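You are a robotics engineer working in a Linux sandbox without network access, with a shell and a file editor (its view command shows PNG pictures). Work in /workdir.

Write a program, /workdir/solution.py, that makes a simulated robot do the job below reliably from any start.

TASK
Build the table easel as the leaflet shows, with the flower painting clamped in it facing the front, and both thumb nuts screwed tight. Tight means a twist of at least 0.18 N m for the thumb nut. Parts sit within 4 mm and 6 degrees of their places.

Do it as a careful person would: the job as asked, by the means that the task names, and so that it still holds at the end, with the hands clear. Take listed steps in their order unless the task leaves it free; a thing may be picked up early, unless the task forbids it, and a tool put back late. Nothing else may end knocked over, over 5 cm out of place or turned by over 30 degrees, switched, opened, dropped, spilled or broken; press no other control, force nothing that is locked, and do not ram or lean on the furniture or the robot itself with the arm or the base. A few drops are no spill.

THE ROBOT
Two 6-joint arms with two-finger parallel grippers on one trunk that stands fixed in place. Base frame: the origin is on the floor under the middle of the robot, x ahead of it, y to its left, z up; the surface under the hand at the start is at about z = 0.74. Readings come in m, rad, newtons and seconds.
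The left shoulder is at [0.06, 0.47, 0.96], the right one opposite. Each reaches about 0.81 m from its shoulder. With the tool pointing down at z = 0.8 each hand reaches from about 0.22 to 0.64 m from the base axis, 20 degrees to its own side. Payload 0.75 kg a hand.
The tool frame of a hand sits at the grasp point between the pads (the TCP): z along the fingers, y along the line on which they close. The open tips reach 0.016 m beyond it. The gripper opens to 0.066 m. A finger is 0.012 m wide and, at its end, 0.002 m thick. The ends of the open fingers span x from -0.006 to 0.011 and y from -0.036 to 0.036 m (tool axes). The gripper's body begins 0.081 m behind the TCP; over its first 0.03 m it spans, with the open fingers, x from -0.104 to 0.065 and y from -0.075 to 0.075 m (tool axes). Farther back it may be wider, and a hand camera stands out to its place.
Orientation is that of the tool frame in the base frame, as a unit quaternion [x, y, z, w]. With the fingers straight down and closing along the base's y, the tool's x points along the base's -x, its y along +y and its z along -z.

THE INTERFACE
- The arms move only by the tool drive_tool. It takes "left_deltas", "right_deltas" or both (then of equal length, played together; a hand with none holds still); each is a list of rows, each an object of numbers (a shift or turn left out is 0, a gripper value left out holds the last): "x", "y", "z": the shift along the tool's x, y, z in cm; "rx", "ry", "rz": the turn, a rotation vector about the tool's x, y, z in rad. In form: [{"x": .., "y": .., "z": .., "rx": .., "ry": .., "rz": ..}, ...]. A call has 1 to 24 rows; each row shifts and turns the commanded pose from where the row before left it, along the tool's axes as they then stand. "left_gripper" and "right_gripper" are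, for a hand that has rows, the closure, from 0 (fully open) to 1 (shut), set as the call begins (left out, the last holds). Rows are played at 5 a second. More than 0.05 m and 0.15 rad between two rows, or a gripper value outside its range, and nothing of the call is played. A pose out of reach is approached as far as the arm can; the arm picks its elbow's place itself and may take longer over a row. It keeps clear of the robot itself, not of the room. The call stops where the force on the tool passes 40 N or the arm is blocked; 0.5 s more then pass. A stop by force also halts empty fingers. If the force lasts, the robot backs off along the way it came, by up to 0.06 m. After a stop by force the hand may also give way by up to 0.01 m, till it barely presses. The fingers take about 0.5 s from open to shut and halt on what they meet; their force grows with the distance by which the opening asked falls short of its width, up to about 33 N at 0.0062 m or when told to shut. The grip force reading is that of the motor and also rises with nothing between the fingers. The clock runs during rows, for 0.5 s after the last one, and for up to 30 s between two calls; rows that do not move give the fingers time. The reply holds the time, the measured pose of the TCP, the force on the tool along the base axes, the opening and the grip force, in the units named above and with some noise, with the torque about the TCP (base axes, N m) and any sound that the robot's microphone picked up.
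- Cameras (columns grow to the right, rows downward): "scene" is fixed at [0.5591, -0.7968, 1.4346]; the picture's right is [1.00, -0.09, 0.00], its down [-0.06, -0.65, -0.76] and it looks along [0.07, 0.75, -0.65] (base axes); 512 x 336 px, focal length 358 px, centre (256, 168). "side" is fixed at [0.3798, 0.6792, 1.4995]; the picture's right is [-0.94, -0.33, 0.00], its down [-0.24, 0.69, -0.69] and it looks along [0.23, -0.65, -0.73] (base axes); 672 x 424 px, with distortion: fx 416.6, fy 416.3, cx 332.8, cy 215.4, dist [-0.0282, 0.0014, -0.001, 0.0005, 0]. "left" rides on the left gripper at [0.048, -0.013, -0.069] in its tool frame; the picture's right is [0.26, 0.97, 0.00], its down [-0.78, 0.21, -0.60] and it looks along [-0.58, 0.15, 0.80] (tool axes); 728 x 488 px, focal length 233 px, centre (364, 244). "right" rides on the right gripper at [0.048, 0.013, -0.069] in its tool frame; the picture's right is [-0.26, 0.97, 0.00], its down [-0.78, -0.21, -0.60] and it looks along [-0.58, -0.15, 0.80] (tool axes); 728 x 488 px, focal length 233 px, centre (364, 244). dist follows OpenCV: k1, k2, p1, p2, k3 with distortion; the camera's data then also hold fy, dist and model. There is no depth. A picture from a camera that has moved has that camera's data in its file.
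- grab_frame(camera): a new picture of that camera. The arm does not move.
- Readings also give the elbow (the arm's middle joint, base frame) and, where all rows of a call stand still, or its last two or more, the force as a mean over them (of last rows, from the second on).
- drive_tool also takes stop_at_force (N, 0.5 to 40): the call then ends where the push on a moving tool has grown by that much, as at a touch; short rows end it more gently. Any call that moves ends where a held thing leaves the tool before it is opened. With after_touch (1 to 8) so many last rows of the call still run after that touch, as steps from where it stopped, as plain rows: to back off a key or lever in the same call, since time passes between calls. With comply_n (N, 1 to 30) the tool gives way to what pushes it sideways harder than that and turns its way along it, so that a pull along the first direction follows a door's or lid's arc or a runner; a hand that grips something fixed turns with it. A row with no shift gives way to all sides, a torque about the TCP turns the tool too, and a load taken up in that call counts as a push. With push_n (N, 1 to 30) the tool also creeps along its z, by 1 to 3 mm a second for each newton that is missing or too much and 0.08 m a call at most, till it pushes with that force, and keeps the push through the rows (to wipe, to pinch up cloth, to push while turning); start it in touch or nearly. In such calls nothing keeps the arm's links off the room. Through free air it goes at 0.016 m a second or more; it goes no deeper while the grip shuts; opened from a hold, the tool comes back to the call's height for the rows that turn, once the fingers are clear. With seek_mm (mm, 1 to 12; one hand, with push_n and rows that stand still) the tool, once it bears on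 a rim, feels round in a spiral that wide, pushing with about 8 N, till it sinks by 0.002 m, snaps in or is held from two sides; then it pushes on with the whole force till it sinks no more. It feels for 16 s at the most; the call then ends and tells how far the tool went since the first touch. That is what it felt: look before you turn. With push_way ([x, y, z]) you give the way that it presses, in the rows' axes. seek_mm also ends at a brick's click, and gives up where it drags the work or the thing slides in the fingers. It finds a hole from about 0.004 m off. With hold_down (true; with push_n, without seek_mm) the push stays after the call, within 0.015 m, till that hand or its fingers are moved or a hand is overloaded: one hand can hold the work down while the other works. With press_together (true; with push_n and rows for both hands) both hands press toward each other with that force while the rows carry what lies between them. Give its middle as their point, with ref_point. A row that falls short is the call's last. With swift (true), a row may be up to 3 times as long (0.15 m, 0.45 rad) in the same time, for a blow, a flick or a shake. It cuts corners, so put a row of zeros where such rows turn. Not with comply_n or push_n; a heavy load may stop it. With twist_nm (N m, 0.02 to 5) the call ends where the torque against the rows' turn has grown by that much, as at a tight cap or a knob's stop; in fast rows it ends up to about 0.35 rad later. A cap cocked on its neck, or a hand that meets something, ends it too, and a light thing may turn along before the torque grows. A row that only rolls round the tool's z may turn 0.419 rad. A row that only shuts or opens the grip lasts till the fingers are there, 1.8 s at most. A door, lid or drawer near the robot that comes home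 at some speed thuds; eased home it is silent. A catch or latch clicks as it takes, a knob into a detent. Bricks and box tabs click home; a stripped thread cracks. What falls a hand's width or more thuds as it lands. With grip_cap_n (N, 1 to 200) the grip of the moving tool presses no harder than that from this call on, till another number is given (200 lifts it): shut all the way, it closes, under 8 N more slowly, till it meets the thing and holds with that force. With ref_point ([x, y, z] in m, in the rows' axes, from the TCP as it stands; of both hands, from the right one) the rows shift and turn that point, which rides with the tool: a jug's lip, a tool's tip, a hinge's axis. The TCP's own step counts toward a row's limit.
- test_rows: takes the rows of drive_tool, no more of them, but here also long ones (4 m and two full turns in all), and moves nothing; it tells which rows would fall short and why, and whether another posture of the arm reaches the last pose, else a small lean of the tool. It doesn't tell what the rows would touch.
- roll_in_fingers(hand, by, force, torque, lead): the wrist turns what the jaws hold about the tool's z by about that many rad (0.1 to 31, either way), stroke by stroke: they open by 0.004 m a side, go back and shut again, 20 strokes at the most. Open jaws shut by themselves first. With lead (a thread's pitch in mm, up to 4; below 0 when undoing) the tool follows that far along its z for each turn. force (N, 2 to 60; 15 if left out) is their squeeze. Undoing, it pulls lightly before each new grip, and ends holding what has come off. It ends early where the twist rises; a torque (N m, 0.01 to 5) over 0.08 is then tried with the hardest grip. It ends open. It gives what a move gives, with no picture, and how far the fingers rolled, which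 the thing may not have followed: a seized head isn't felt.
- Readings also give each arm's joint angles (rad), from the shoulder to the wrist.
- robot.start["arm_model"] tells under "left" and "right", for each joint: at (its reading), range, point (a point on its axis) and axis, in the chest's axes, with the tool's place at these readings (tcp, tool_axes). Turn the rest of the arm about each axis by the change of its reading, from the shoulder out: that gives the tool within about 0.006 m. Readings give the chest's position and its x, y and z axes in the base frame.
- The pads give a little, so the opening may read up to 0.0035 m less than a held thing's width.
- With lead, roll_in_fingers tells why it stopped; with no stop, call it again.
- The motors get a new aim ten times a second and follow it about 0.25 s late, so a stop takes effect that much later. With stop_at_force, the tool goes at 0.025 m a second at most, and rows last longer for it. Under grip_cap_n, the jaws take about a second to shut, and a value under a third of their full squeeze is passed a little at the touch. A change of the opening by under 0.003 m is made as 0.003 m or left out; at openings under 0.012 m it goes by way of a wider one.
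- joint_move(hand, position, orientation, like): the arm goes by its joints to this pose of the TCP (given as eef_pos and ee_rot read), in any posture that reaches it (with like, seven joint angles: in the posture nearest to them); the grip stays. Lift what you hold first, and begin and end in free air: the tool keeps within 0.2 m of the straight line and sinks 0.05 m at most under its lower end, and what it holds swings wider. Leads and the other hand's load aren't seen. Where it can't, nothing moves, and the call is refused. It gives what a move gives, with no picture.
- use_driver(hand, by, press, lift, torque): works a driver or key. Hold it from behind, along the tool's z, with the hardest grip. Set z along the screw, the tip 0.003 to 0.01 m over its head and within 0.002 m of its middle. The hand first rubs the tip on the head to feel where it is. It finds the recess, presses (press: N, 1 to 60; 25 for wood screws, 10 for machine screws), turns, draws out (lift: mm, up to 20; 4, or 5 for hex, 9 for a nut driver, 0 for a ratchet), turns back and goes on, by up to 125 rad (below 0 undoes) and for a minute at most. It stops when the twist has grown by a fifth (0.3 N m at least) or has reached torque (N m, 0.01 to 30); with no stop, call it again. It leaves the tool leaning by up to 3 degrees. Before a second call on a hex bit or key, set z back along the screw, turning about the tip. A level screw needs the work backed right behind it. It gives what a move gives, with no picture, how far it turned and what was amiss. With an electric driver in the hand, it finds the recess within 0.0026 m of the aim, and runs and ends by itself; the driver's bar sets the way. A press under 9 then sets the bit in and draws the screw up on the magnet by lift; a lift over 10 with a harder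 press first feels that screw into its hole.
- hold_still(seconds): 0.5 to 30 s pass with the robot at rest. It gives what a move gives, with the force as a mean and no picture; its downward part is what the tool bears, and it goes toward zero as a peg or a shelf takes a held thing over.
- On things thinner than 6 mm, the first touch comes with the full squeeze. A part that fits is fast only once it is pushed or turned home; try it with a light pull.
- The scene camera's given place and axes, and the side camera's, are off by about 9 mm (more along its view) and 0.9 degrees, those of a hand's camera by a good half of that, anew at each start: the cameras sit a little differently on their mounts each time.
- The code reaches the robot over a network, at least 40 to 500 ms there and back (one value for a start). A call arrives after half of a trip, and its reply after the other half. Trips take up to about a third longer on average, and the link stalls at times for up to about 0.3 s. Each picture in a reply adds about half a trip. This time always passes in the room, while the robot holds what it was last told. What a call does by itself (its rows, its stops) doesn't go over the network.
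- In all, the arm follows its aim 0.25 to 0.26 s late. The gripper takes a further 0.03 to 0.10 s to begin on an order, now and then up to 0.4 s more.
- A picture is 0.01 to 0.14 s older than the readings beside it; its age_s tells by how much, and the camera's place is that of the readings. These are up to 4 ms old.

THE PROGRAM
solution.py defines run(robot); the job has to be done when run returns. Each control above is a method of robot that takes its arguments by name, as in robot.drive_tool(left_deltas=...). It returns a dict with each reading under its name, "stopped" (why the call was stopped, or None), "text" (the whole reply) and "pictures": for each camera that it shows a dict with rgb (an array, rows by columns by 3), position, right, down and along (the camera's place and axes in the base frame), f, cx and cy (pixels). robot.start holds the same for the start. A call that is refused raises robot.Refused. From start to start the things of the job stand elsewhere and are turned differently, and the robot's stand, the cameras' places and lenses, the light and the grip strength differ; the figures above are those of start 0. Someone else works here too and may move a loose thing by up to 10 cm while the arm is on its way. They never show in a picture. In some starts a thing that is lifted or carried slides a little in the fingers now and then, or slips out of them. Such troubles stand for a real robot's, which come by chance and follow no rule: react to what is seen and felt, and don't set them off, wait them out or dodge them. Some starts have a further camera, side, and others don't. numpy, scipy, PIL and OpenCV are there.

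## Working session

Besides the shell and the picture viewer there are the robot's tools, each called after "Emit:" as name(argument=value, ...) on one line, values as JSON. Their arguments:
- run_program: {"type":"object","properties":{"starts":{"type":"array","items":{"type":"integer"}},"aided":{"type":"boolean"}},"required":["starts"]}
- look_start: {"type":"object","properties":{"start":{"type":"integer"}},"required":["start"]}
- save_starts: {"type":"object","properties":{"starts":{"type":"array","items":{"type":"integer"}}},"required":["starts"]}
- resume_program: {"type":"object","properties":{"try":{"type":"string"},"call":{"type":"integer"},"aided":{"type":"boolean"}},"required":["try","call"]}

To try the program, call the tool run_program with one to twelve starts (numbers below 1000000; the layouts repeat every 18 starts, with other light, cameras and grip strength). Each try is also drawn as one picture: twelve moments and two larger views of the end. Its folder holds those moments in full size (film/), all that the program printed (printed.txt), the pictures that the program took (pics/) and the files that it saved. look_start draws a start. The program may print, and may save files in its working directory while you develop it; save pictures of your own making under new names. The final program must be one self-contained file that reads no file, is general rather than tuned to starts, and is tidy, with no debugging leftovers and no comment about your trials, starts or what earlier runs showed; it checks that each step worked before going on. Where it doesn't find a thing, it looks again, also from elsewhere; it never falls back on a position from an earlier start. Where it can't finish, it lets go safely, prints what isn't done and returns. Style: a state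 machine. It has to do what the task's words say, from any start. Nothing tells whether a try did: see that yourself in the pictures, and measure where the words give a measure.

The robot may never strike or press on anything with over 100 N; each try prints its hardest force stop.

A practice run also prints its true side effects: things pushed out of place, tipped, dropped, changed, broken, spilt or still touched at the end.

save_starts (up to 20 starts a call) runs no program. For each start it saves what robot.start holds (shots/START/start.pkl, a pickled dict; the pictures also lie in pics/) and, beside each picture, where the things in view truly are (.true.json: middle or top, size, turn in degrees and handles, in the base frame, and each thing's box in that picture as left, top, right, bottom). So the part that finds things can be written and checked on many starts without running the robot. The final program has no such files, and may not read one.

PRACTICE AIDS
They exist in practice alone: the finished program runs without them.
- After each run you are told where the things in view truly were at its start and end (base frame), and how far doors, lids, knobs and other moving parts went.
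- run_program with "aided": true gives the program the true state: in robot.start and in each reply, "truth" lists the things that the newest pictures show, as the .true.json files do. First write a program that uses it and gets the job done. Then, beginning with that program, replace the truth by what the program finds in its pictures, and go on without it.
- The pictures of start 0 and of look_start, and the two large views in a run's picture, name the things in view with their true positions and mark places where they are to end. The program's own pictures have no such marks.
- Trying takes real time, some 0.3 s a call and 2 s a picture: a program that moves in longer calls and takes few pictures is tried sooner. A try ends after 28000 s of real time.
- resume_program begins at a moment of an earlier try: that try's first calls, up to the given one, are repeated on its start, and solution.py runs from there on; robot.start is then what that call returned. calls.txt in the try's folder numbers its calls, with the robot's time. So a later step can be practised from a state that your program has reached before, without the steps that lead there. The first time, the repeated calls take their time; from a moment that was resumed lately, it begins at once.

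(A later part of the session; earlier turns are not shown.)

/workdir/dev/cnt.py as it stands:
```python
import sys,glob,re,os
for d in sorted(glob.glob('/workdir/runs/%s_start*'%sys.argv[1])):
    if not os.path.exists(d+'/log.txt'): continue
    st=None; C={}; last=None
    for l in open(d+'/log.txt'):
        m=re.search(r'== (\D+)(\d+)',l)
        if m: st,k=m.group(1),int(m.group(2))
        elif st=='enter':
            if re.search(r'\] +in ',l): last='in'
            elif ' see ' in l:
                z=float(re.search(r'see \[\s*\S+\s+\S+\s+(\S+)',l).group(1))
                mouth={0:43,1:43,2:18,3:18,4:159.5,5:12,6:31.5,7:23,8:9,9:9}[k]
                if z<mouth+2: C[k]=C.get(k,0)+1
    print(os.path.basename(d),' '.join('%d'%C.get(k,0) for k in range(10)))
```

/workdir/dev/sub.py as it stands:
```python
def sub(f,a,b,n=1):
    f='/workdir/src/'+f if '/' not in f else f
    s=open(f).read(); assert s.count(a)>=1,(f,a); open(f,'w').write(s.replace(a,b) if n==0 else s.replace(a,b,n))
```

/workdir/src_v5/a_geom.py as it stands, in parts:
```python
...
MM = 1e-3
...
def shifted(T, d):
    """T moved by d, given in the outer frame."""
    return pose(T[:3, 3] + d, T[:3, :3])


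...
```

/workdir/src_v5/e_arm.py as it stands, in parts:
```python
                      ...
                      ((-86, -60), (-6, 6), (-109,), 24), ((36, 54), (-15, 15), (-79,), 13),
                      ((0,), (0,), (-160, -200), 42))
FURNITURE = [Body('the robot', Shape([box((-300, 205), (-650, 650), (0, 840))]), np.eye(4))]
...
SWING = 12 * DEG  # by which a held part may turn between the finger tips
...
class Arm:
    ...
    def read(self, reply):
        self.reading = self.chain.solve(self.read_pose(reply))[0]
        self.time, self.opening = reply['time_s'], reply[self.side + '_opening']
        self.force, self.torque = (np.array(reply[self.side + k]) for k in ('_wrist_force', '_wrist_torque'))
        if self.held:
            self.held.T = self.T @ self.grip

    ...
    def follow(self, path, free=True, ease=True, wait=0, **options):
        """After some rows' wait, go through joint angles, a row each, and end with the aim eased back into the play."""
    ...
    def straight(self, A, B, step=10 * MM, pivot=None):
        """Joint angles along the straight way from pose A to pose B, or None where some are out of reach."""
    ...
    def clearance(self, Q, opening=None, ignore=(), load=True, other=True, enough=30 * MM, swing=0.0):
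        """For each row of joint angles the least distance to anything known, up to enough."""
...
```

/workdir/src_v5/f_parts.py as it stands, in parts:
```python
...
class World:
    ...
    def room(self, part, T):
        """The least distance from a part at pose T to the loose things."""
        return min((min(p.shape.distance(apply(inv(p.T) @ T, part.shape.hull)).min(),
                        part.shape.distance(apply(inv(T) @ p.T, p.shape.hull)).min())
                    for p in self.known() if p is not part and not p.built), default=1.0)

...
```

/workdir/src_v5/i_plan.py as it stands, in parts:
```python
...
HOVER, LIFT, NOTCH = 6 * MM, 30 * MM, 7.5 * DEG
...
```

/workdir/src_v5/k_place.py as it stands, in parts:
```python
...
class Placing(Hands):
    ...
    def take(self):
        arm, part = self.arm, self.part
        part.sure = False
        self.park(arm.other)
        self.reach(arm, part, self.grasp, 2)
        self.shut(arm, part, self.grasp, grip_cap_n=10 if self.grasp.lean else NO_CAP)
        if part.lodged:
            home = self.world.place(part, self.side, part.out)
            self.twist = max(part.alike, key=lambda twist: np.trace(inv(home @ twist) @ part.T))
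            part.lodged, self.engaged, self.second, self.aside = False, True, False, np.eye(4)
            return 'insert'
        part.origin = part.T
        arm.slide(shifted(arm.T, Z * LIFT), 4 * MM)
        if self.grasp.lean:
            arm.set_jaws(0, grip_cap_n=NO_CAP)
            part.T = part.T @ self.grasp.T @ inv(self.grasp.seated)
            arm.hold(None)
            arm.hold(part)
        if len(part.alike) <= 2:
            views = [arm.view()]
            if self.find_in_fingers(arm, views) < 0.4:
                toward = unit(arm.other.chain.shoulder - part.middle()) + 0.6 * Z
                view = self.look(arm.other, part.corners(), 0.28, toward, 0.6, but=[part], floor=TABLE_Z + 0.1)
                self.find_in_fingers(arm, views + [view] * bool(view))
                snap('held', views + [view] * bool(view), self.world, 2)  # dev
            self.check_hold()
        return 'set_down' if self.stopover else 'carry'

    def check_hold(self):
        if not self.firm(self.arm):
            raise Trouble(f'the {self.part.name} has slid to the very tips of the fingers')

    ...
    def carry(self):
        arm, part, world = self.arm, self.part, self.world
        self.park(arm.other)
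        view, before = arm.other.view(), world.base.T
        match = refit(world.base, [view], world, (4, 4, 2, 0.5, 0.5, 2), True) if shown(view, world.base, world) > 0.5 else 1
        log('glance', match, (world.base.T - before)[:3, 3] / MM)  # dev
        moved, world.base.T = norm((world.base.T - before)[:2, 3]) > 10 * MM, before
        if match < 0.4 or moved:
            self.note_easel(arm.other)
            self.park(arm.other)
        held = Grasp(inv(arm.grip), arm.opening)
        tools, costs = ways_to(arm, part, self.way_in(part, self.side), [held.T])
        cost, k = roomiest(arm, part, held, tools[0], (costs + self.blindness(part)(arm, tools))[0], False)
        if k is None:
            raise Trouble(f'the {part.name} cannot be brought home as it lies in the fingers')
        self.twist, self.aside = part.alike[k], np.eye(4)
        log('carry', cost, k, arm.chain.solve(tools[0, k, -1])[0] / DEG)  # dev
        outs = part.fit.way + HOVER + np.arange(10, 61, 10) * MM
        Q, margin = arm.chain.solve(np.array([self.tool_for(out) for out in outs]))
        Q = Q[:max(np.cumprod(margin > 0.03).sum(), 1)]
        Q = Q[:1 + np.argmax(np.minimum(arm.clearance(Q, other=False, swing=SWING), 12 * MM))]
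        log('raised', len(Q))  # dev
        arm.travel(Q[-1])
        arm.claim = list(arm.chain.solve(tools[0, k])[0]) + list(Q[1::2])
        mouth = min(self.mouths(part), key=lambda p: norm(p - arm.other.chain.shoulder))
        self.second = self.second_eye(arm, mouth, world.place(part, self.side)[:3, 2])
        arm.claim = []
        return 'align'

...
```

```bash
cd /workdir && cat > /tmp/e2.py <<'EOF'
exec(open('/workdir/dev/sub.py').read())
sub('e_arm.py','''                      ((0,), (0,), (-160, -200), 42))''','''                      ((-14, 21), (-69, 69), (-94, -82), 7), ((0,), (0,), (-160, -200), 42))''')
sub('k_place.py','''        Q = Q[:max(np.cumprod(margin > 0.03).sum(), 1)]
        Q = Q[:1 + np.argmax(np.minimum(arm.clearance(Q, other=False, swing=SWING), 12 * MM))]
''','''        room = arm.clearance(Q, other=False, enough=12 * MM, swing=SWING)
        Q = Q[:1 + np.cumprod((margin[1:] > 0.03) & (np.diff(room) > -0.2 * MM) & (room[:-1] < 12 * MM)).sum()]
''')
sub('k_place.py','''            self.check_hold()
        return 'set_down' if self.stopover else 'carry'
''','''            self.check_hold()
        higher = arm.straight(arm.T, shifted(arm.T, Z * LIFT), 6 * MM)
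        if higher is not None and arm.clearance(arm.q, other=False, swing=SWING / 2)[0] < 3 * MM:
            arm.follow(higher)
        return 'set_down' if self.stopover else 'carry'
''')
EOF
python /tmp/e2.py; cat dev/s17.py; sed -n '/== enter0 t=747/,/== choose1/p' runs/056_start122/log.txt | cut -c1-150 | tail -32; python dev/cnt.py 056
```

```text
"""Whole-job planning on ideal worlds with the base at a chosen x."""
exec(open('/workdir/dev/off.py').read()); exec(open('/workdir/dev/ideal.py').read().replace('Eyes(','Job('))
log=lambda *a:0
extra=float(sys.argv[1])
for K in map(int,sys.argv[2:]):
    J=ideal(K); W=J.world; W.home=W.base.T; t=time.process_time()
    g=J.stand(); g=shifted(g,-X*extra*MM); c=pose((BASE.low+BASE.high)/2); row=[K,(g@c)[:2,3].round(3)*1000,mm(inv(W.home@c)@g@c)[5].round(),'room%.0f'%(W.room(W.base,g)/MM)]; W.base.T=g
    for parts,J.side in J.steps:
        cost,best,part=min(((*J.direct_plan(p),p) for p in parts if not p.built),key=lambda p:p[0])
        s='%s:%s%.1f'%(part.name[-3:],best[0].side[0] if best else '-',cost)+('L' if best and best[1].lean else '')
        if cost>6: s+='/%.1f(%.1f)'%(J.stopover_plan(part)[0],J.stopovers(part)[1].min())
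        row.append(s); part.built,part.side=True,J.side; part.out=part.fit.seat; part.T=W.place(part,J.side,part.out)
    for nut in W.nuts:
        st,arm=J.best_stroke(nut); row.append('%s%d'%(arm.side[0],len(st)))
    for pin in W.pins:
        c,arm,poke=J.best_poke(pin); row.append('p%.1f%s'%(c,arm and arm.side[0]))
    print(*row,'%ds'%(time.process_time()-t),flush=True)
[307] == enter0 t=747
[308]   in 46.8 [-1.8  1.3 46.6 -0.1  0.   0.2] [0.  1.2 0.8] [0. 0. 0.]
[309]   in 44.6 [-0.8 -2.3 44.1 -0.1  0.3 -0.1] [-2.8 -2.7  0.2] [0. 0. 0.]
[311]   in 44.9 [ 0.2  0.8 45.2  0.4 -0.1  0.2] [-0.6 -4.4  0.8] [0. 0. 0.]
[312]   in 43.2 [-0.1  0.9 44.4  0.2 -0.1 -0.1] [-1.5 -2.6  1.1] [0. 0. 0.]
[313]   in 42.4 [-0.  -0.4 41.  -0.3  0.1  0.1] [-1.7 -2.2  1.7] [0. 0. 0.]
[314]   in 39.0 [ 0.6  0.  38.6  0.1 -0.   0.2] [-0.6 -0.1  0.2] [0. 0. 0.]
[315]   in 36.6 [ 0.4 -0.3 38.   0.2  0.  -0.1] [0.8 0.7 1.7] [0. 0. 0.]
[316]   in 34.0 [ 0.4 -0.2 36.8  0.  -0.1 -0.1] [-0.1  0.   1.8] [0. 0. 0.]
[318] see [-0.2 -0.6 36.8 -0.   0.2 -0.2] ba76/275 up83/310 21.1
[318] == insert0 t=761
[319]   in 33.8 [ 0.7 -0.2 34.8 -0.2 -0.1  0.1] [-0.8  0.2  1. ] [-0.2 -0.  -0. ]
[320]   in 29.8 [ 0.  -0.4 30.9 -0.2 -0.1 -0.2] [ 0.5 -0.4  1.3] [-0.1 -0.  -0. ]
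[321]   in 24.9 [ 0.7 -0.3 25.1  0.2 -0.3  0.1] [ 0.8 -0.5  0.9] [-0. -0. -0.]
[322]   in 19.1 [-0.3 -0.8 18.2 -0.   0.1 -0.2] [-2.1 -3.1  1.3] [-0. -0. -0.]
[323]   in 12.2 [-0.4 -0.5 11.1 -0.4  0.2 -0. ] [-2.5 -4.1  1.9] [-0. -0. -0.]
[324]   in 5.1 [ 0.9  0.1  5.1  0.  -0.2  0.1] [0.2 0.9 0.9] [-0. -0. -0.]
[326] see [-0.2 -0.5  5.6 -0.1  0.2 -0.2] ba74/273 up86/308 21.1
[327]   in -0.4 [-0.7 -0.9  0.3 -0.2  0.3 -0.1] [-0.9 -1.6  2. ] [-0. -0. -0.]
[328]   in -3.0 [ 1.3  0.   0.4 -0.  -0.2  0. ] [-2.  -3.2  2.9] [-0.6 -0.3 -0. ]
[329]   in -3.0 [ 2.1  0.3  0.4 -0.1 -0.6  0.2] [-0.1  0.1  2.6] [-1.8 -1.2 -0. ]
[330]   in -3.0 [ 1.3 -0.   0.6  0.3 -0.4 -0.3] [ 3.8  3.2 -1.8] [-2.  -1.2 -0. ]
[331] == release0 t=778
[333] == check0 t=782
[335] locate upright 1 0.89 306 [-0.1 -0.5  0.1  0.1  0.   0.1]
[340] == choose1 t=804
056_start112 1 1 1 1 1 1 1 1 1 1
056_start113 1 1 1 2 1 1 1 1 1 1
056_start114 1 1 1 1 1 1 1 1 1 1
056_start115 1 1 1 1 1 1 1 1 1 2
056_start116 1 1 1 1 1 1 2 1 1 1
056_start117 1 1 1 1 1 1 1 1 1 1
056_start122 2 0 0 0 0 0 0 0 0 0
056_start125 1 1 2 1 1 1 1 2 1 0
056_start200 1 1 2 1 2 1 1 1 1 1
056_start201 1 1 1 1 1 1 1 1 1 1
056_start219 1 1 1 1 1 1 1 2 1 1
056_start221 1 1 1 1 1 1 1 1 1 1
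```

```bash
cd /workdir && ls && wc -l src/*.py && cat dev/stop.txt && diff -r src src_v5 2>/dev/null | head -80; ls -d dev/src_v* src_v* 2>/dev/null
```

```text
__pycache__
dev
pics
runs
shots
solution.py
src
src_old1
src_old2
src_v1
src_v2
src_v3
src_v4
src_v5
start0
v
    87 src/a_geom.py
   100 src/b_shapes.py
    68 src/c_kin.py
   198 src/d_vision.py
   334 src/e_arm.py
   195 src/f_parts.py
   325 src/g_search.py
   189 src/h_look.py
   179 src/i_plan.py
   107 src/j_hands.py
   353 src/k_place.py
   178 src/l_fasten.py
   239 src/m_job.py
  2552 total
7
diff -r src/e_arm.py src_v5/e_arm.py
32c32
<                       ((-14, 21), (-69, 69), (-94, -82), 7), ((0,), (0,), (-160, -200), 42))
---
>                       ((0,), (0,), (-160, -200), 42))
diff -r src/k_place.py src_v5/k_place.py
100,102d99
<         higher = arm.straight(arm.T, shifted(arm.T, Z * LIFT), 6 * MM)
<         if higher is not None and arm.clearance(arm.q, other=False, swing=SWING / 2)[0] < 3 * MM:
<             arm.follow(higher)
154,155c151,152
<         room = arm.clearance(Q, other=False, enough=12 * MM, swing=SWING)
<         Q = Q[:1 + np.cumprod((margin[1:] > 0.03) & (np.diff(room) > -0.2 * MM) & (room[:-1] < 12 * MM)).sum()]
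---
>         Q = Q[:max(np.cumprod(margin > 0.03).sum(), 1)]
>         Q = Q[:1 + np.argmax(np.minimum(arm.clearance(Q, other=False, swing=SWING), 12 * MM))]
src_v1
src_v2
src_v3
src_v4
src_v5
```

```bash
cd /workdir && cat src/a_geom.py src/b_shapes.py src/c_kin.py src/d_vision.py
```

```text
from copy import copy
from functools import cached_property
from itertools import islice

import cv2
import numpy as np
from scipy.optimize import least_squares
from scipy.spatial import ConvexHull
from scipy.spatial.distance import cdist
from scipy.spatial.transform import Rotation

MM = 1e-3
DEG = np.pi / 180
X, Y, Z = np.eye(3)


# ---------------------------------------------------------------- geometry

def unit(v):
    v = np.asarray(v, float)
    return v / np.maximum(np.linalg.norm(v, axis=-1, keepdims=True), 1e-12)


def norm(v):
    return float(np.linalg.norm(v))


def capped(v, most):
    return unit(v) * min(norm(v), most)


def ramp(x, zero, one):
    return np.clip((x - zero) / (one - zero), 0, 1)


def rot(w):
    return cv2.Rodrigues(np.asarray(w, float))[0]


def rotvec(R):
    return Rotation.from_matrix(R).as_rotvec()


def pose(p=(0, 0, 0), R=np.eye(3)):
    T = np.eye(4)
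    T[:3, :3], T[:3, 3] = R, p
    return T


def turn(axis, angle):
    return pose(R=rot(np.asarray(axis, float) * angle))


def inv(T):
    return pose(-T[:3, :3].T @ T[:3, 3], T[:3, :3].T)


def tidy(T):
    """T without the rounding errors that long chains of products gather."""
    return pose(T[:3, 3], Rotation.from_matrix(T[:3, :3]).as_matrix())


def apply(T, points):
    return np.asarray(points, float) @ T[:3, :3].T + T[:3, 3]


def shifted(T, d):
    """T moved by d, given in the outer frame."""
    return pose(T[:3, 3] + d, T[:3, :3])


def nudged(T, d):
    """T moved by d[:3] and turned about its own origin by d[3:], in the outer frame."""
    return pose(T[:3, 3] + d[:3], rot(d[3:]) @ T[:3, :3])


def gap(A, B):
    """The nudge that takes B to A."""
    return np.r_[A[:3, 3] - B[:3, 3], rotvec(A[:3, :3] @ B[:3, :3].T)]


def heading(v):
    return float(np.arctan2(v[1], v[0]))


def wrap(a):
    return (a + np.pi) % (2 * np.pi) - np.pi


# ---------------------------------------------------------------- solids

WOOD, BOARD, TABLE, BLACK, RED, STEEL, HOLE, WHITE, KNOB, UNKNOWN = range(10)
COLOURS = np.array([[205, 162, 112], [80, 59, 45], [120, 120, 120], [40, 38, 36], [185, 50, 52], [140, 133, 128],
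                    [45, 31, 20], [260, 245, 235], [66, 64, 65], [140, 135, 130]], float)


class Solid:
    """A convex piece of one material, from its corners in mm."""

    def __init__(self, corners, material, lines=True):
        v = np.asarray(corners, float) * MM
        eq = ConvexHull(v).equations
        planes = eq[np.unique(np.round(eq, 5), axis=0, return_index=True)[1]]
        on = np.abs(v @ planes[:, :3].T + planes[:, 3]) < 1e-6
        self.corners, self.planes, self.material, self.edges = v, planes, material, []
        for a in range(len(v) if lines else 0):
            for b in range(a):
                both = np.flatnonzero(on[a] & on[b])
                if len(both) == 2:
                    self.edges.append((v[a], v[b], planes[both[0], :3], planes[both[1], :3]))


def box(x, y, z, material=WOOD):
    return Solid([(a, b, c) for a in x for b in y for c in z], material)


def stack(levels, material=WOOD):
    """A bar along z from rows of (z, half x, half y)."""
    return Solid([(a * hx, b * hy, z) for z, hx, hy in levels for a in (-1, 1) for b in (-1, 1)], material)


def rod(levels, material, at=(0, 0), axis=2, sides=20):
    """A round piece from rows of (place along the axis, radius)."""
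    a = np.arange(sides) * 2 * np.pi / sides
    rings = [np.c_[at[0] + r * np.cos(a), at[1] + r * np.sin(a), np.full(sides, h)] for h, r in levels]
    return Solid(np.roll(np.vstack(rings), axis + 1, axis=1), material)


class Shape:
    """A union of solids, with points along its edges."""

    def __init__(self, solids, step=1.0 * MM):
        self.solids = solids
        self.planes = np.vstack([s.planes for s in solids])
        sizes = [len(s.planes) for s in solids]
        self.first = np.cumsum([0] + sizes[:-1])
        self.owner = np.repeat(np.arange(len(solids)), sizes)
        self.material = np.array([s.material for s in solids])
        self.corners = np.vstack([s.corners for s in solids])
        self.low, self.high = self.corners.min(0), self.corners.max(0)
        self.edges = np.array([e for s in solids for e in s.edges]).reshape(-1, 4, 3)
        counts = np.ceil(np.linalg.norm(self.edges[:, 1] - self.edges[:, 0], axis=1) / step).astype(int)
        self.edge = np.repeat(np.arange(len(counts)), counts)
        self.share = np.concatenate([(np.arange(n) + 0.5) / n for n in counts] + [[]])
        e = self.edges[self.edge]
        self.points = e[:, 0] + self.share[:, None] * (e[:, 1] - e[:, 0])
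        self.steps = (e[:, 1] - e[:, 0]) / counts[self.edge, None]
        self.normals = e[:, 2:]
        self.smooth = np.sum(e[:, 2] * e[:, 3], axis=1) > 0.88
        self.hull = self.points[np.unique(np.round(self.points / (10 * MM)), axis=0, return_index=True)[1]]

    def cast(self, origin, rays):
        """For each ray: how far it goes, and the normal and material that it meets."""
        far, normal, material = np.full(len(rays), np.inf), np.zeros((len(rays), 3)), np.zeros(len(rays), int)
        safe = np.where(np.abs(rays) < 1e-9, 1e-9, rays)
        a, b = (self.low - origin) / safe, (self.high - origin) / safe
        near = np.flatnonzero(np.maximum(np.minimum(a, b).max(1), 0) <= np.maximum(a, b).min(1))
        if len(near):
            slope = rays[near] @ self.planes[:, :3].T
            slope[np.abs(slope) < 1e-9] = 1e-9
            t = -(self.planes[:, :3] @ origin + self.planes[:, 3]) / slope
            entering = np.where(slope < 0, t, -np.inf)
            enter = np.maximum.reduceat(entering, self.first, axis=1)
            leave = np.minimum.reduceat(np.where(slope > 0, t, np.inf), self.first, axis=1)
            enter[(enter > leave) | (enter < 0)] = np.inf
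            solid = enter.argmin(1)
            face = np.where(self.owner == solid[:, None], entering, -np.inf).argmax(1)
            far[near], normal[near], material[near] = enter.min(1), self.planes[face, :3], self.material[solid]
        return far, normal, material

    def distance(self, points):
        """A lower bound of each point's distance, below 0 inside."""
        d = points @ self.planes[:, :3].T + self.planes[:, 3]
        return np.maximum.reduceat(d, self.first, axis=1).min(1)


class Body:
    """A shape at a pose; T is None while nobody knows where it is."""

    def __init__(self, name, shape, T=None):
        self.name, self.shape, self.T = name, shape, T

    def middle(self):
        return apply(self.T, (self.shape.low + self.shape.high) / 2)

    def corners(self):
        return apply(self.T, self.shape.corners)


# ---------------------------------------------------------------- an arm's kinematics

def about(axis, angle):
    """Rotation matrices about a coordinate axis for an array of angles."""
    i, j = (axis + 1) % 3, (axis + 2) % 3
    R = np.zeros(np.shape(angle) + (3, 3))
    R[..., axis, axis] = 1
    R[..., i, i] = R[..., j, j] = np.cos(angle)
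    R[..., j, i] = np.sin(angle)
    R[..., i, j] = -np.sin(angle)
    return R


class Chain:
    """Waist, shoulder, elbow, forearm roll, wrist pitch and wrist roll, as the robot's arm model gives them."""

    USED = [0, 1, 3, 4, 5, 6]

    def __init__(self, model, chest):
        at, limits, point, axis = (np.array(model[k])[self.USED] for k in ('at', 'range', 'point', 'axis'))
        tool = np.array(model['tool_axes']).T
        upper, fore = point[2] - point[1], point[4] - point[2]
        self.shoulder = point[1] + chest
        self.upper, self.fore, self.hand = norm(upper), norm(fore), norm(model['tcp'] - point[4])
        self.sign = np.sign([axis[0, 2], 1, 1, axis[3] @ fore, 1, axis[5] @ tool[:, 2]])
        self.low, self.high = np.sort(limits * self.sign[:, None]).T + np.outer([1, -1], [5, 1.5, 2, 9, 6, 7]) * DEG
        self.low[2], self.low[4] = 0.5, 12 * DEG
        self.crook = np.arctan2(upper[:2] @ unit(fore[:2]), upper[2]) - at[1]
        self.flange = np.eye(3)
        self.flange = np.round(self.tool(at * self.sign)[:3, :3].T @ tool)

    def joints(self, q):
        """The places of the elbow and the wrist, and the forearm's axes."""
        waist = about(2, q[..., 0])
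        forearm = waist @ about(1, q[..., 1] + q[..., 2])
        elbow = self.shoulder + self.upper * (waist @ about(1, q[..., 1] + self.crook))[..., 2]
        return elbow, elbow + self.fore * forearm[..., 2], forearm

    def tool(self, q):
        _, wrist, forearm = self.joints(q)
        T = np.zeros(q.shape[:-1] + (4, 4))
        T[..., :3, :3] = forearm @ about(2, q[..., 3]) @ about(1, q[..., 4]) @ about(2, q[..., 5]) @ self.flange
        T[..., :3, 3], T[..., 3, 3] = wrist + self.hand * T[..., :3, 2], 1
        return T

    def jacobian(self, q, point):
        """How a point that rides on the tool shifts and turns with each joint."""
        elbow, wrist, forearm = self.joints(q)
        axes = np.array([Z, forearm[:, 1], forearm[:, 1], forearm[:, 2], forearm @ about(2, q[3])[:, 1],
                         self.tool(q)[:3, 2]])
        centres = np.array([self.shoulder, self.shoulder, elbow, wrist, wrist, wrist])
        return np.vstack([np.cross(axes, point - centres).T, axes.T])

    def solve(self, T):
        """Joint angles for tool poses, and how far inside their limits they lie (below 0: out of reach)."""
        w = T[..., :3, 3] - self.hand * T[..., :3, 2] - self.shoulder
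        span = np.linalg.norm(w, axis=-1)
        cosine = (span ** 2 - self.upper ** 2 - self.fore ** 2) / (2 * self.upper * self.fore)
        bend = np.arccos(np.clip(cosine, -1, 1))
        lean = np.arctan2(np.hypot(w[..., 0], w[..., 1]), w[..., 2])
        lean = lean - np.arctan2(self.fore * np.sin(bend), self.upper + self.fore * np.cos(bend))
        waist = np.arctan2(w[..., 1], w[..., 0])
        R = about(1, -lean - bend) @ about(2, -waist) @ T[..., :3, :3] @ self.flange.T
        q = np.stack([waist, lean - self.crook, bend + self.crook, np.arctan2(R[..., 1, 2], R[..., 0, 2]),
                      np.arccos(np.clip(R[..., 2, 2], -1, 1)), np.arctan2(R[..., 2, 1], -R[..., 2, 0])], axis=-1)
        return q, np.minimum(q - self.low, self.high - q).min(-1)


# ---------------------------------------------------------------- pictures

TABLE_Z = 0.74
MIX = np.array([[1 / 3, 1 / 3, 1 / 3], [0.9, 0, -0.9], [0.6, -1.2, 0.6]], np.float32)
UNITS = np.array([MM] * 3 + [DEG] * 3)


def camera_pose(picture):
    axes = np.column_stack([picture['right'], picture['down'], picture['along']])
    return pose(picture['position'], Rotation.from_matrix(axes).as_matrix())


class View:
    """A picture with its camera's pose T (x right, y down, z along) and what rides in front of that camera."""

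    def __init__(self, picture, T, gain):
        self.rgb, self.T, self.gain = picture['rgb'], T, gain
        self.f, self.centre = picture['f'], np.array([picture['cx'] - 0.5, picture['cy'] - 0.5])
        self.size = np.array(self.rgb.shape[1::-1])
        self.riders, self.others = [], []

    def colours(self):
        return self.rgb.astype(np.float32) * self.gain.astype(np.float32)

    @cached_property
    def image(self):
        return cv2.transform(self.colours(), MIX)

    def grippers(self):
        return [Body(b.name, b.shape, self.T @ b.T) for b in self.riders] + self.others

    def project(self, points):
        c = apply(inv(self.T), points)
        return c[..., :2] / np.maximum(c[..., 2:], 1e-4) * self.f + self.centre, c[..., 2]

    def rays(self, pixels):
        return unit(np.c_[(pixels - self.centre) / self.f, np.ones(len(pixels))]) @ self.T[:3, :3].T

    def inside(self, pixels, margin=3):
        return np.all((pixels > margin) & (pixels < self.size - 1 - margin), axis=-1)


def sample(image, pixels):
    p = pixels.astype(np.float32)
    return cv2.remap(image, p[..., 0], p[..., 1], cv2.INTER_LINEAR, borderMode=cv2.BORDER_REPLICATE)


def cast(bodies, origin, rays):
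    """Cast rays at bodies and the table: distance, expected colour, material, number of the body."""
    down = rays[:, 2] < -1e-3
    far = np.where(down, (TABLE_Z - 4 * MM - origin[2]) / np.where(down, rays[:, 2], -1), np.inf)
    material, up = np.where(far < 0.6, TABLE, UNKNOWN), np.ones(len(rays))
    which = np.full(len(rays), -1)
    for number, body in enumerate(bodies):
        t, n, m = body.shape.cast(apply(inv(body.T), origin), rays @ body.T[:3, :3])
        hit = t < far
        far[hit], material[hit], up[hit], which[hit] = t[hit], m[hit], n[hit] @ body.T[2, :3], number
    shade = np.interp(up, [-1, 0, 1], [0.35, 0.6, 1.0])
    return far, (COLOURS[material] * shade[:, None]) @ MIX.T, material, which


class Outline:
    """Points on the edges of one body that should show in a view, with the change of colour across them."""

    def __init__(self, view, body, world, spacing=3.0, most=200, clear=1.6):
        shape, eye, bodies = body.shape, view.T[:3, 3], world + view.grippers()
        places = apply(body.T, shape.points)
        pixel, depth = view.project(places)
        along = view.project(apply(body.T, shape.points + shape.steps))[0] - pixel
        facing = np.einsum('nij,nj->ni', shape.normals, apply(inv(body.T), eye) - shape.points) > 0
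        keep = (depth > 0.02) & view.inside(pixel) & np.where(shape.smooth, facing.sum(1) == 1, facing.any(1))
        run = np.cumsum(np.linalg.norm(along, axis=1) * keep)
        i = np.flatnonzero(keep & (np.diff(np.floor(run / max(spacing, run[-1] / (4 * most))), prepend=0) > 0))
        i = i[cast(bodies, eye, view.rays(pixel[i]))[0] > np.linalg.norm(places[i] - eye, axis=1) - 0.7 * MM]
        normal = unit(along[i]) @ np.array([[0, 1], [-1, 0]])
        beside = pixel[i] + np.array([-clear, -0.15, 0.15, clear])[:, None, None] * normal
        _, colour, material, _ = cast(bodies, eye, view.rays(beside.reshape(-1, 2)))
        colour, material = colour.reshape(4, -1, 3), material.reshape(4, -1)
        change = colour[2] - colour[1]
        stray = np.linalg.norm(colour[0] - colour[1], axis=1) + np.linalg.norm(colour[3] - colour[2], axis=1)
        size = np.linalg.norm(change, axis=1)
        grey = np.isin(material[1:3], (TABLE, UNKNOWN, STEEL))
        change[grey.any(0) & np.isin(material[1:3], (WOOD, RED)).any(0), 0] *= 0.3
        good = np.flatnonzero((size > 22) & (stray < 0.7 * size) & ~grey.all(0))
        good = good[np.unique(np.linspace(0, len(good) - 1, min(most, len(good))).astype(int))]
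        self.view, self.body, self.points = view, body, shape.points[i[good]]
        self.normal, self.change = normal[good], change[good]

    def __len__(self):
        return len(self.points)

    def match(self, reach):
        """Look up to reach pixels across each edge for it; sets target and strength."""
        pixel = self.view.project(apply(self.body.T, self.points))[0]
        offsets = np.arange(-np.ceil(reach) - 2, np.ceil(reach) + 2.1, 0.5)
        along = self.normal @ np.array([[0, 1], [-1, 0]])
        line = pixel[:, None] + offsets[:, None] * self.normal[:, None]
        profile = sum(sample(self.view.image, line + k * along[:, None]) for k in (-1, 0, 1)) / 3
        slope = (profile[:, 4:] - profile[:, :-4] + profile[:, 3:-1] - profile[:, 1:-3]) / 1.5
        offsets = offsets[2:-2]
        size = np.linalg.norm(self.change, axis=1)
        response = np.einsum('nkc,nc->nk', slope, self.change / size[:, None])
        peak = (response[:, 1:-1] >= response[:, :-2]) & (response[:, 1:-1] > response[:, 2:])
        fair = response[:, 1:-1] > 0.45 * np.linalg.norm(slope[:, 1:-1], axis=2)
        worth = np.minimum(response[:, 1:-1], 0.7 * size[:, None]) * np.exp(-0.7 * (offsets[1:-1] / reach) ** 2)
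        worth = worth * (peak & fair)
        k, rows = worth.argmax(1) + 1, np.arange(len(pixel))
        a, b, c = (response[rows, k + d] for d in (-1, 0, 1))
        offset = offsets[k] + 0.25 * np.clip((a - c) / np.minimum(a - 2 * b + c, -1e-6), -1, 1)
        self.target = pixel + offset[:, None] * self.normal
        self.strength = np.clip(b / 25, 0.3, 1) * ((worth.max(1) > 0) & (b > np.maximum(6, 0.1 * size)))

    def misfit(self):
        """Distances from the targets in pixels, the points, and the distances' slopes by the points' places."""
        places = apply(self.body.T, self.points)
        c = apply(inv(self.view.T), places)
        z = np.maximum(c[:, 2:], 1e-3)
        r = np.sum((c[:, :2] / z * self.view.f + self.view.centre - self.target) * self.normal, axis=1)
        g = np.c_[self.normal, -np.sum(self.normal * c[:, :2], axis=1) / z[:, 0]] * self.view.f / z
        return r, places, g @ self.view.T[:3, :3].T


class Slack:
    """Bodies or views that may move as one, by about sigma (mm, degrees) along and about the axes of a frame.

    The anchor is where the first of them is expected; without one, that is where it stands.
    """

    def __init__(self, members, sigma, frame=None, anchor=None):
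        self.members, self.sigma = members, np.repeat(sigma, 6 // len(sigma)) * UNITS
        frame = members[0].T if frame is None else frame
        self.frame = frame if anchor is None else anchor @ inv(members[0].T) @ frame
        self.x = gap(inv(self.frame) @ frame, np.eye(4))

    def now(self):
        return self.frame @ pose(self.x[:3], rot(self.x[3:]))

    def move(self, x):
        before, self.x = inv(self.now()), x
        step = self.now() @ before
        for member in self.members:
            member.T = tidy(step @ member.T)

    def slopes(self, places, gradients):
        axes = self.frame[:3, :3]
        return np.c_[gradients @ axes, np.cross(places - apply(self.frame, self.x[:3]), gradients) @ axes]


def fit(views, bodies, slacks, world, reaches=(7, 5, 3, 2)):
    """Use the slack till the bodies' edges lie on the pictures' edges. Gives each body's (share found, points)."""
    prior = np.concatenate([s.sigma for s in slacks]) ** -2.0
    for reach in reaches:
        outlines = [o for o in (Outline(v, b, world) for v in views for b in bodies) if len(o) > 2]
        for o in outlines:
            o.match(reach)
        for _ in range(4):
            x = np.concatenate([s.x for s in slacks])
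            H, g = np.diag(prior), prior * x
            for o in outlines:
                r, places, gradients = o.misfit()
                sides = [(o.body in s.members) - (o.view in s.members) for s in slacks]
                J = np.hstack([side * s.slopes(places, gradients) if side else np.zeros((len(r), 6))
                               for side, s in zip(sides, slacks)])
                weighted = J.T * (o.strength / (1 + (r / (0.25 * reach)) ** 2))
                H, g = H + weighted @ J, g + weighted @ r
            for s, new in zip(slacks, (x - np.linalg.solve(H, g)).reshape(-1, 6)):
                s.move(new)
    spread = np.linalg.inv(H)
    for k, s in enumerate(slacks):
        s.spread = spread[6 * k:6 * k + 6, 6 * k:6 * k + 6]
    hits = {b: np.concatenate([[]] + [(np.abs(o.misfit()[0]) < 1) & (o.strength > 0) for o in outlines if o.body is b])
            for b in bodies}
    return {b: (h.sum() / (len(h) + 3), len(h)) for b, h in hits.items()}


def overall(shares):
    return sum(share * points for share, points in shares.values()) / (sum(n for _, n in shares.values()) + 10)


def hunt(views, slack, world, blurs=(4.0, 2.5, 1.5), tries=1500):
    """A wide random search within the slack for the place where the edges show best."""
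    dice, spread = np.random.default_rng(0), 1.0
    for blur in blurs:
        outlines = [o for o in (Outline(v, b, world, 5.0, 50) for v in views for b in slack.members) if len(o) > 2]
        xs = slack.x + dice.normal(size=(tries, 6)) * slack.sigma * spread * np.linspace(0, 1.3, tries)[:, None] ** 0.4
        turns, score = Rotation.from_rotvec(xs[:, 3:]).as_matrix(), np.zeros(tries)
        for o in outlines:
            local = apply(inv(slack.now()) @ o.body.T, o.points)
            pixels = o.view.project(apply(slack.frame, local @ turns.transpose(0, 2, 1) + xs[:, None, :3]))[0]
            image, step = cv2.GaussianBlur(o.view.image, (0, 0), blur), o.normal * blur
            response = np.sum((sample(image, pixels + step) - sample(image, pixels - step)) * o.change, axis=2)
            score += np.clip(response / (0.45 * np.sum(o.change ** 2, axis=1)), -0.3, 1).sum(1)
        count = sum(map(len, outlines))
        slack.move(xs[np.argmax(score / (count + 1) - 0.004 * np.sum((xs / slack.sigma) ** 2, axis=1))])
        spread *= 0.4
    return score.max() / (count + 5)
```

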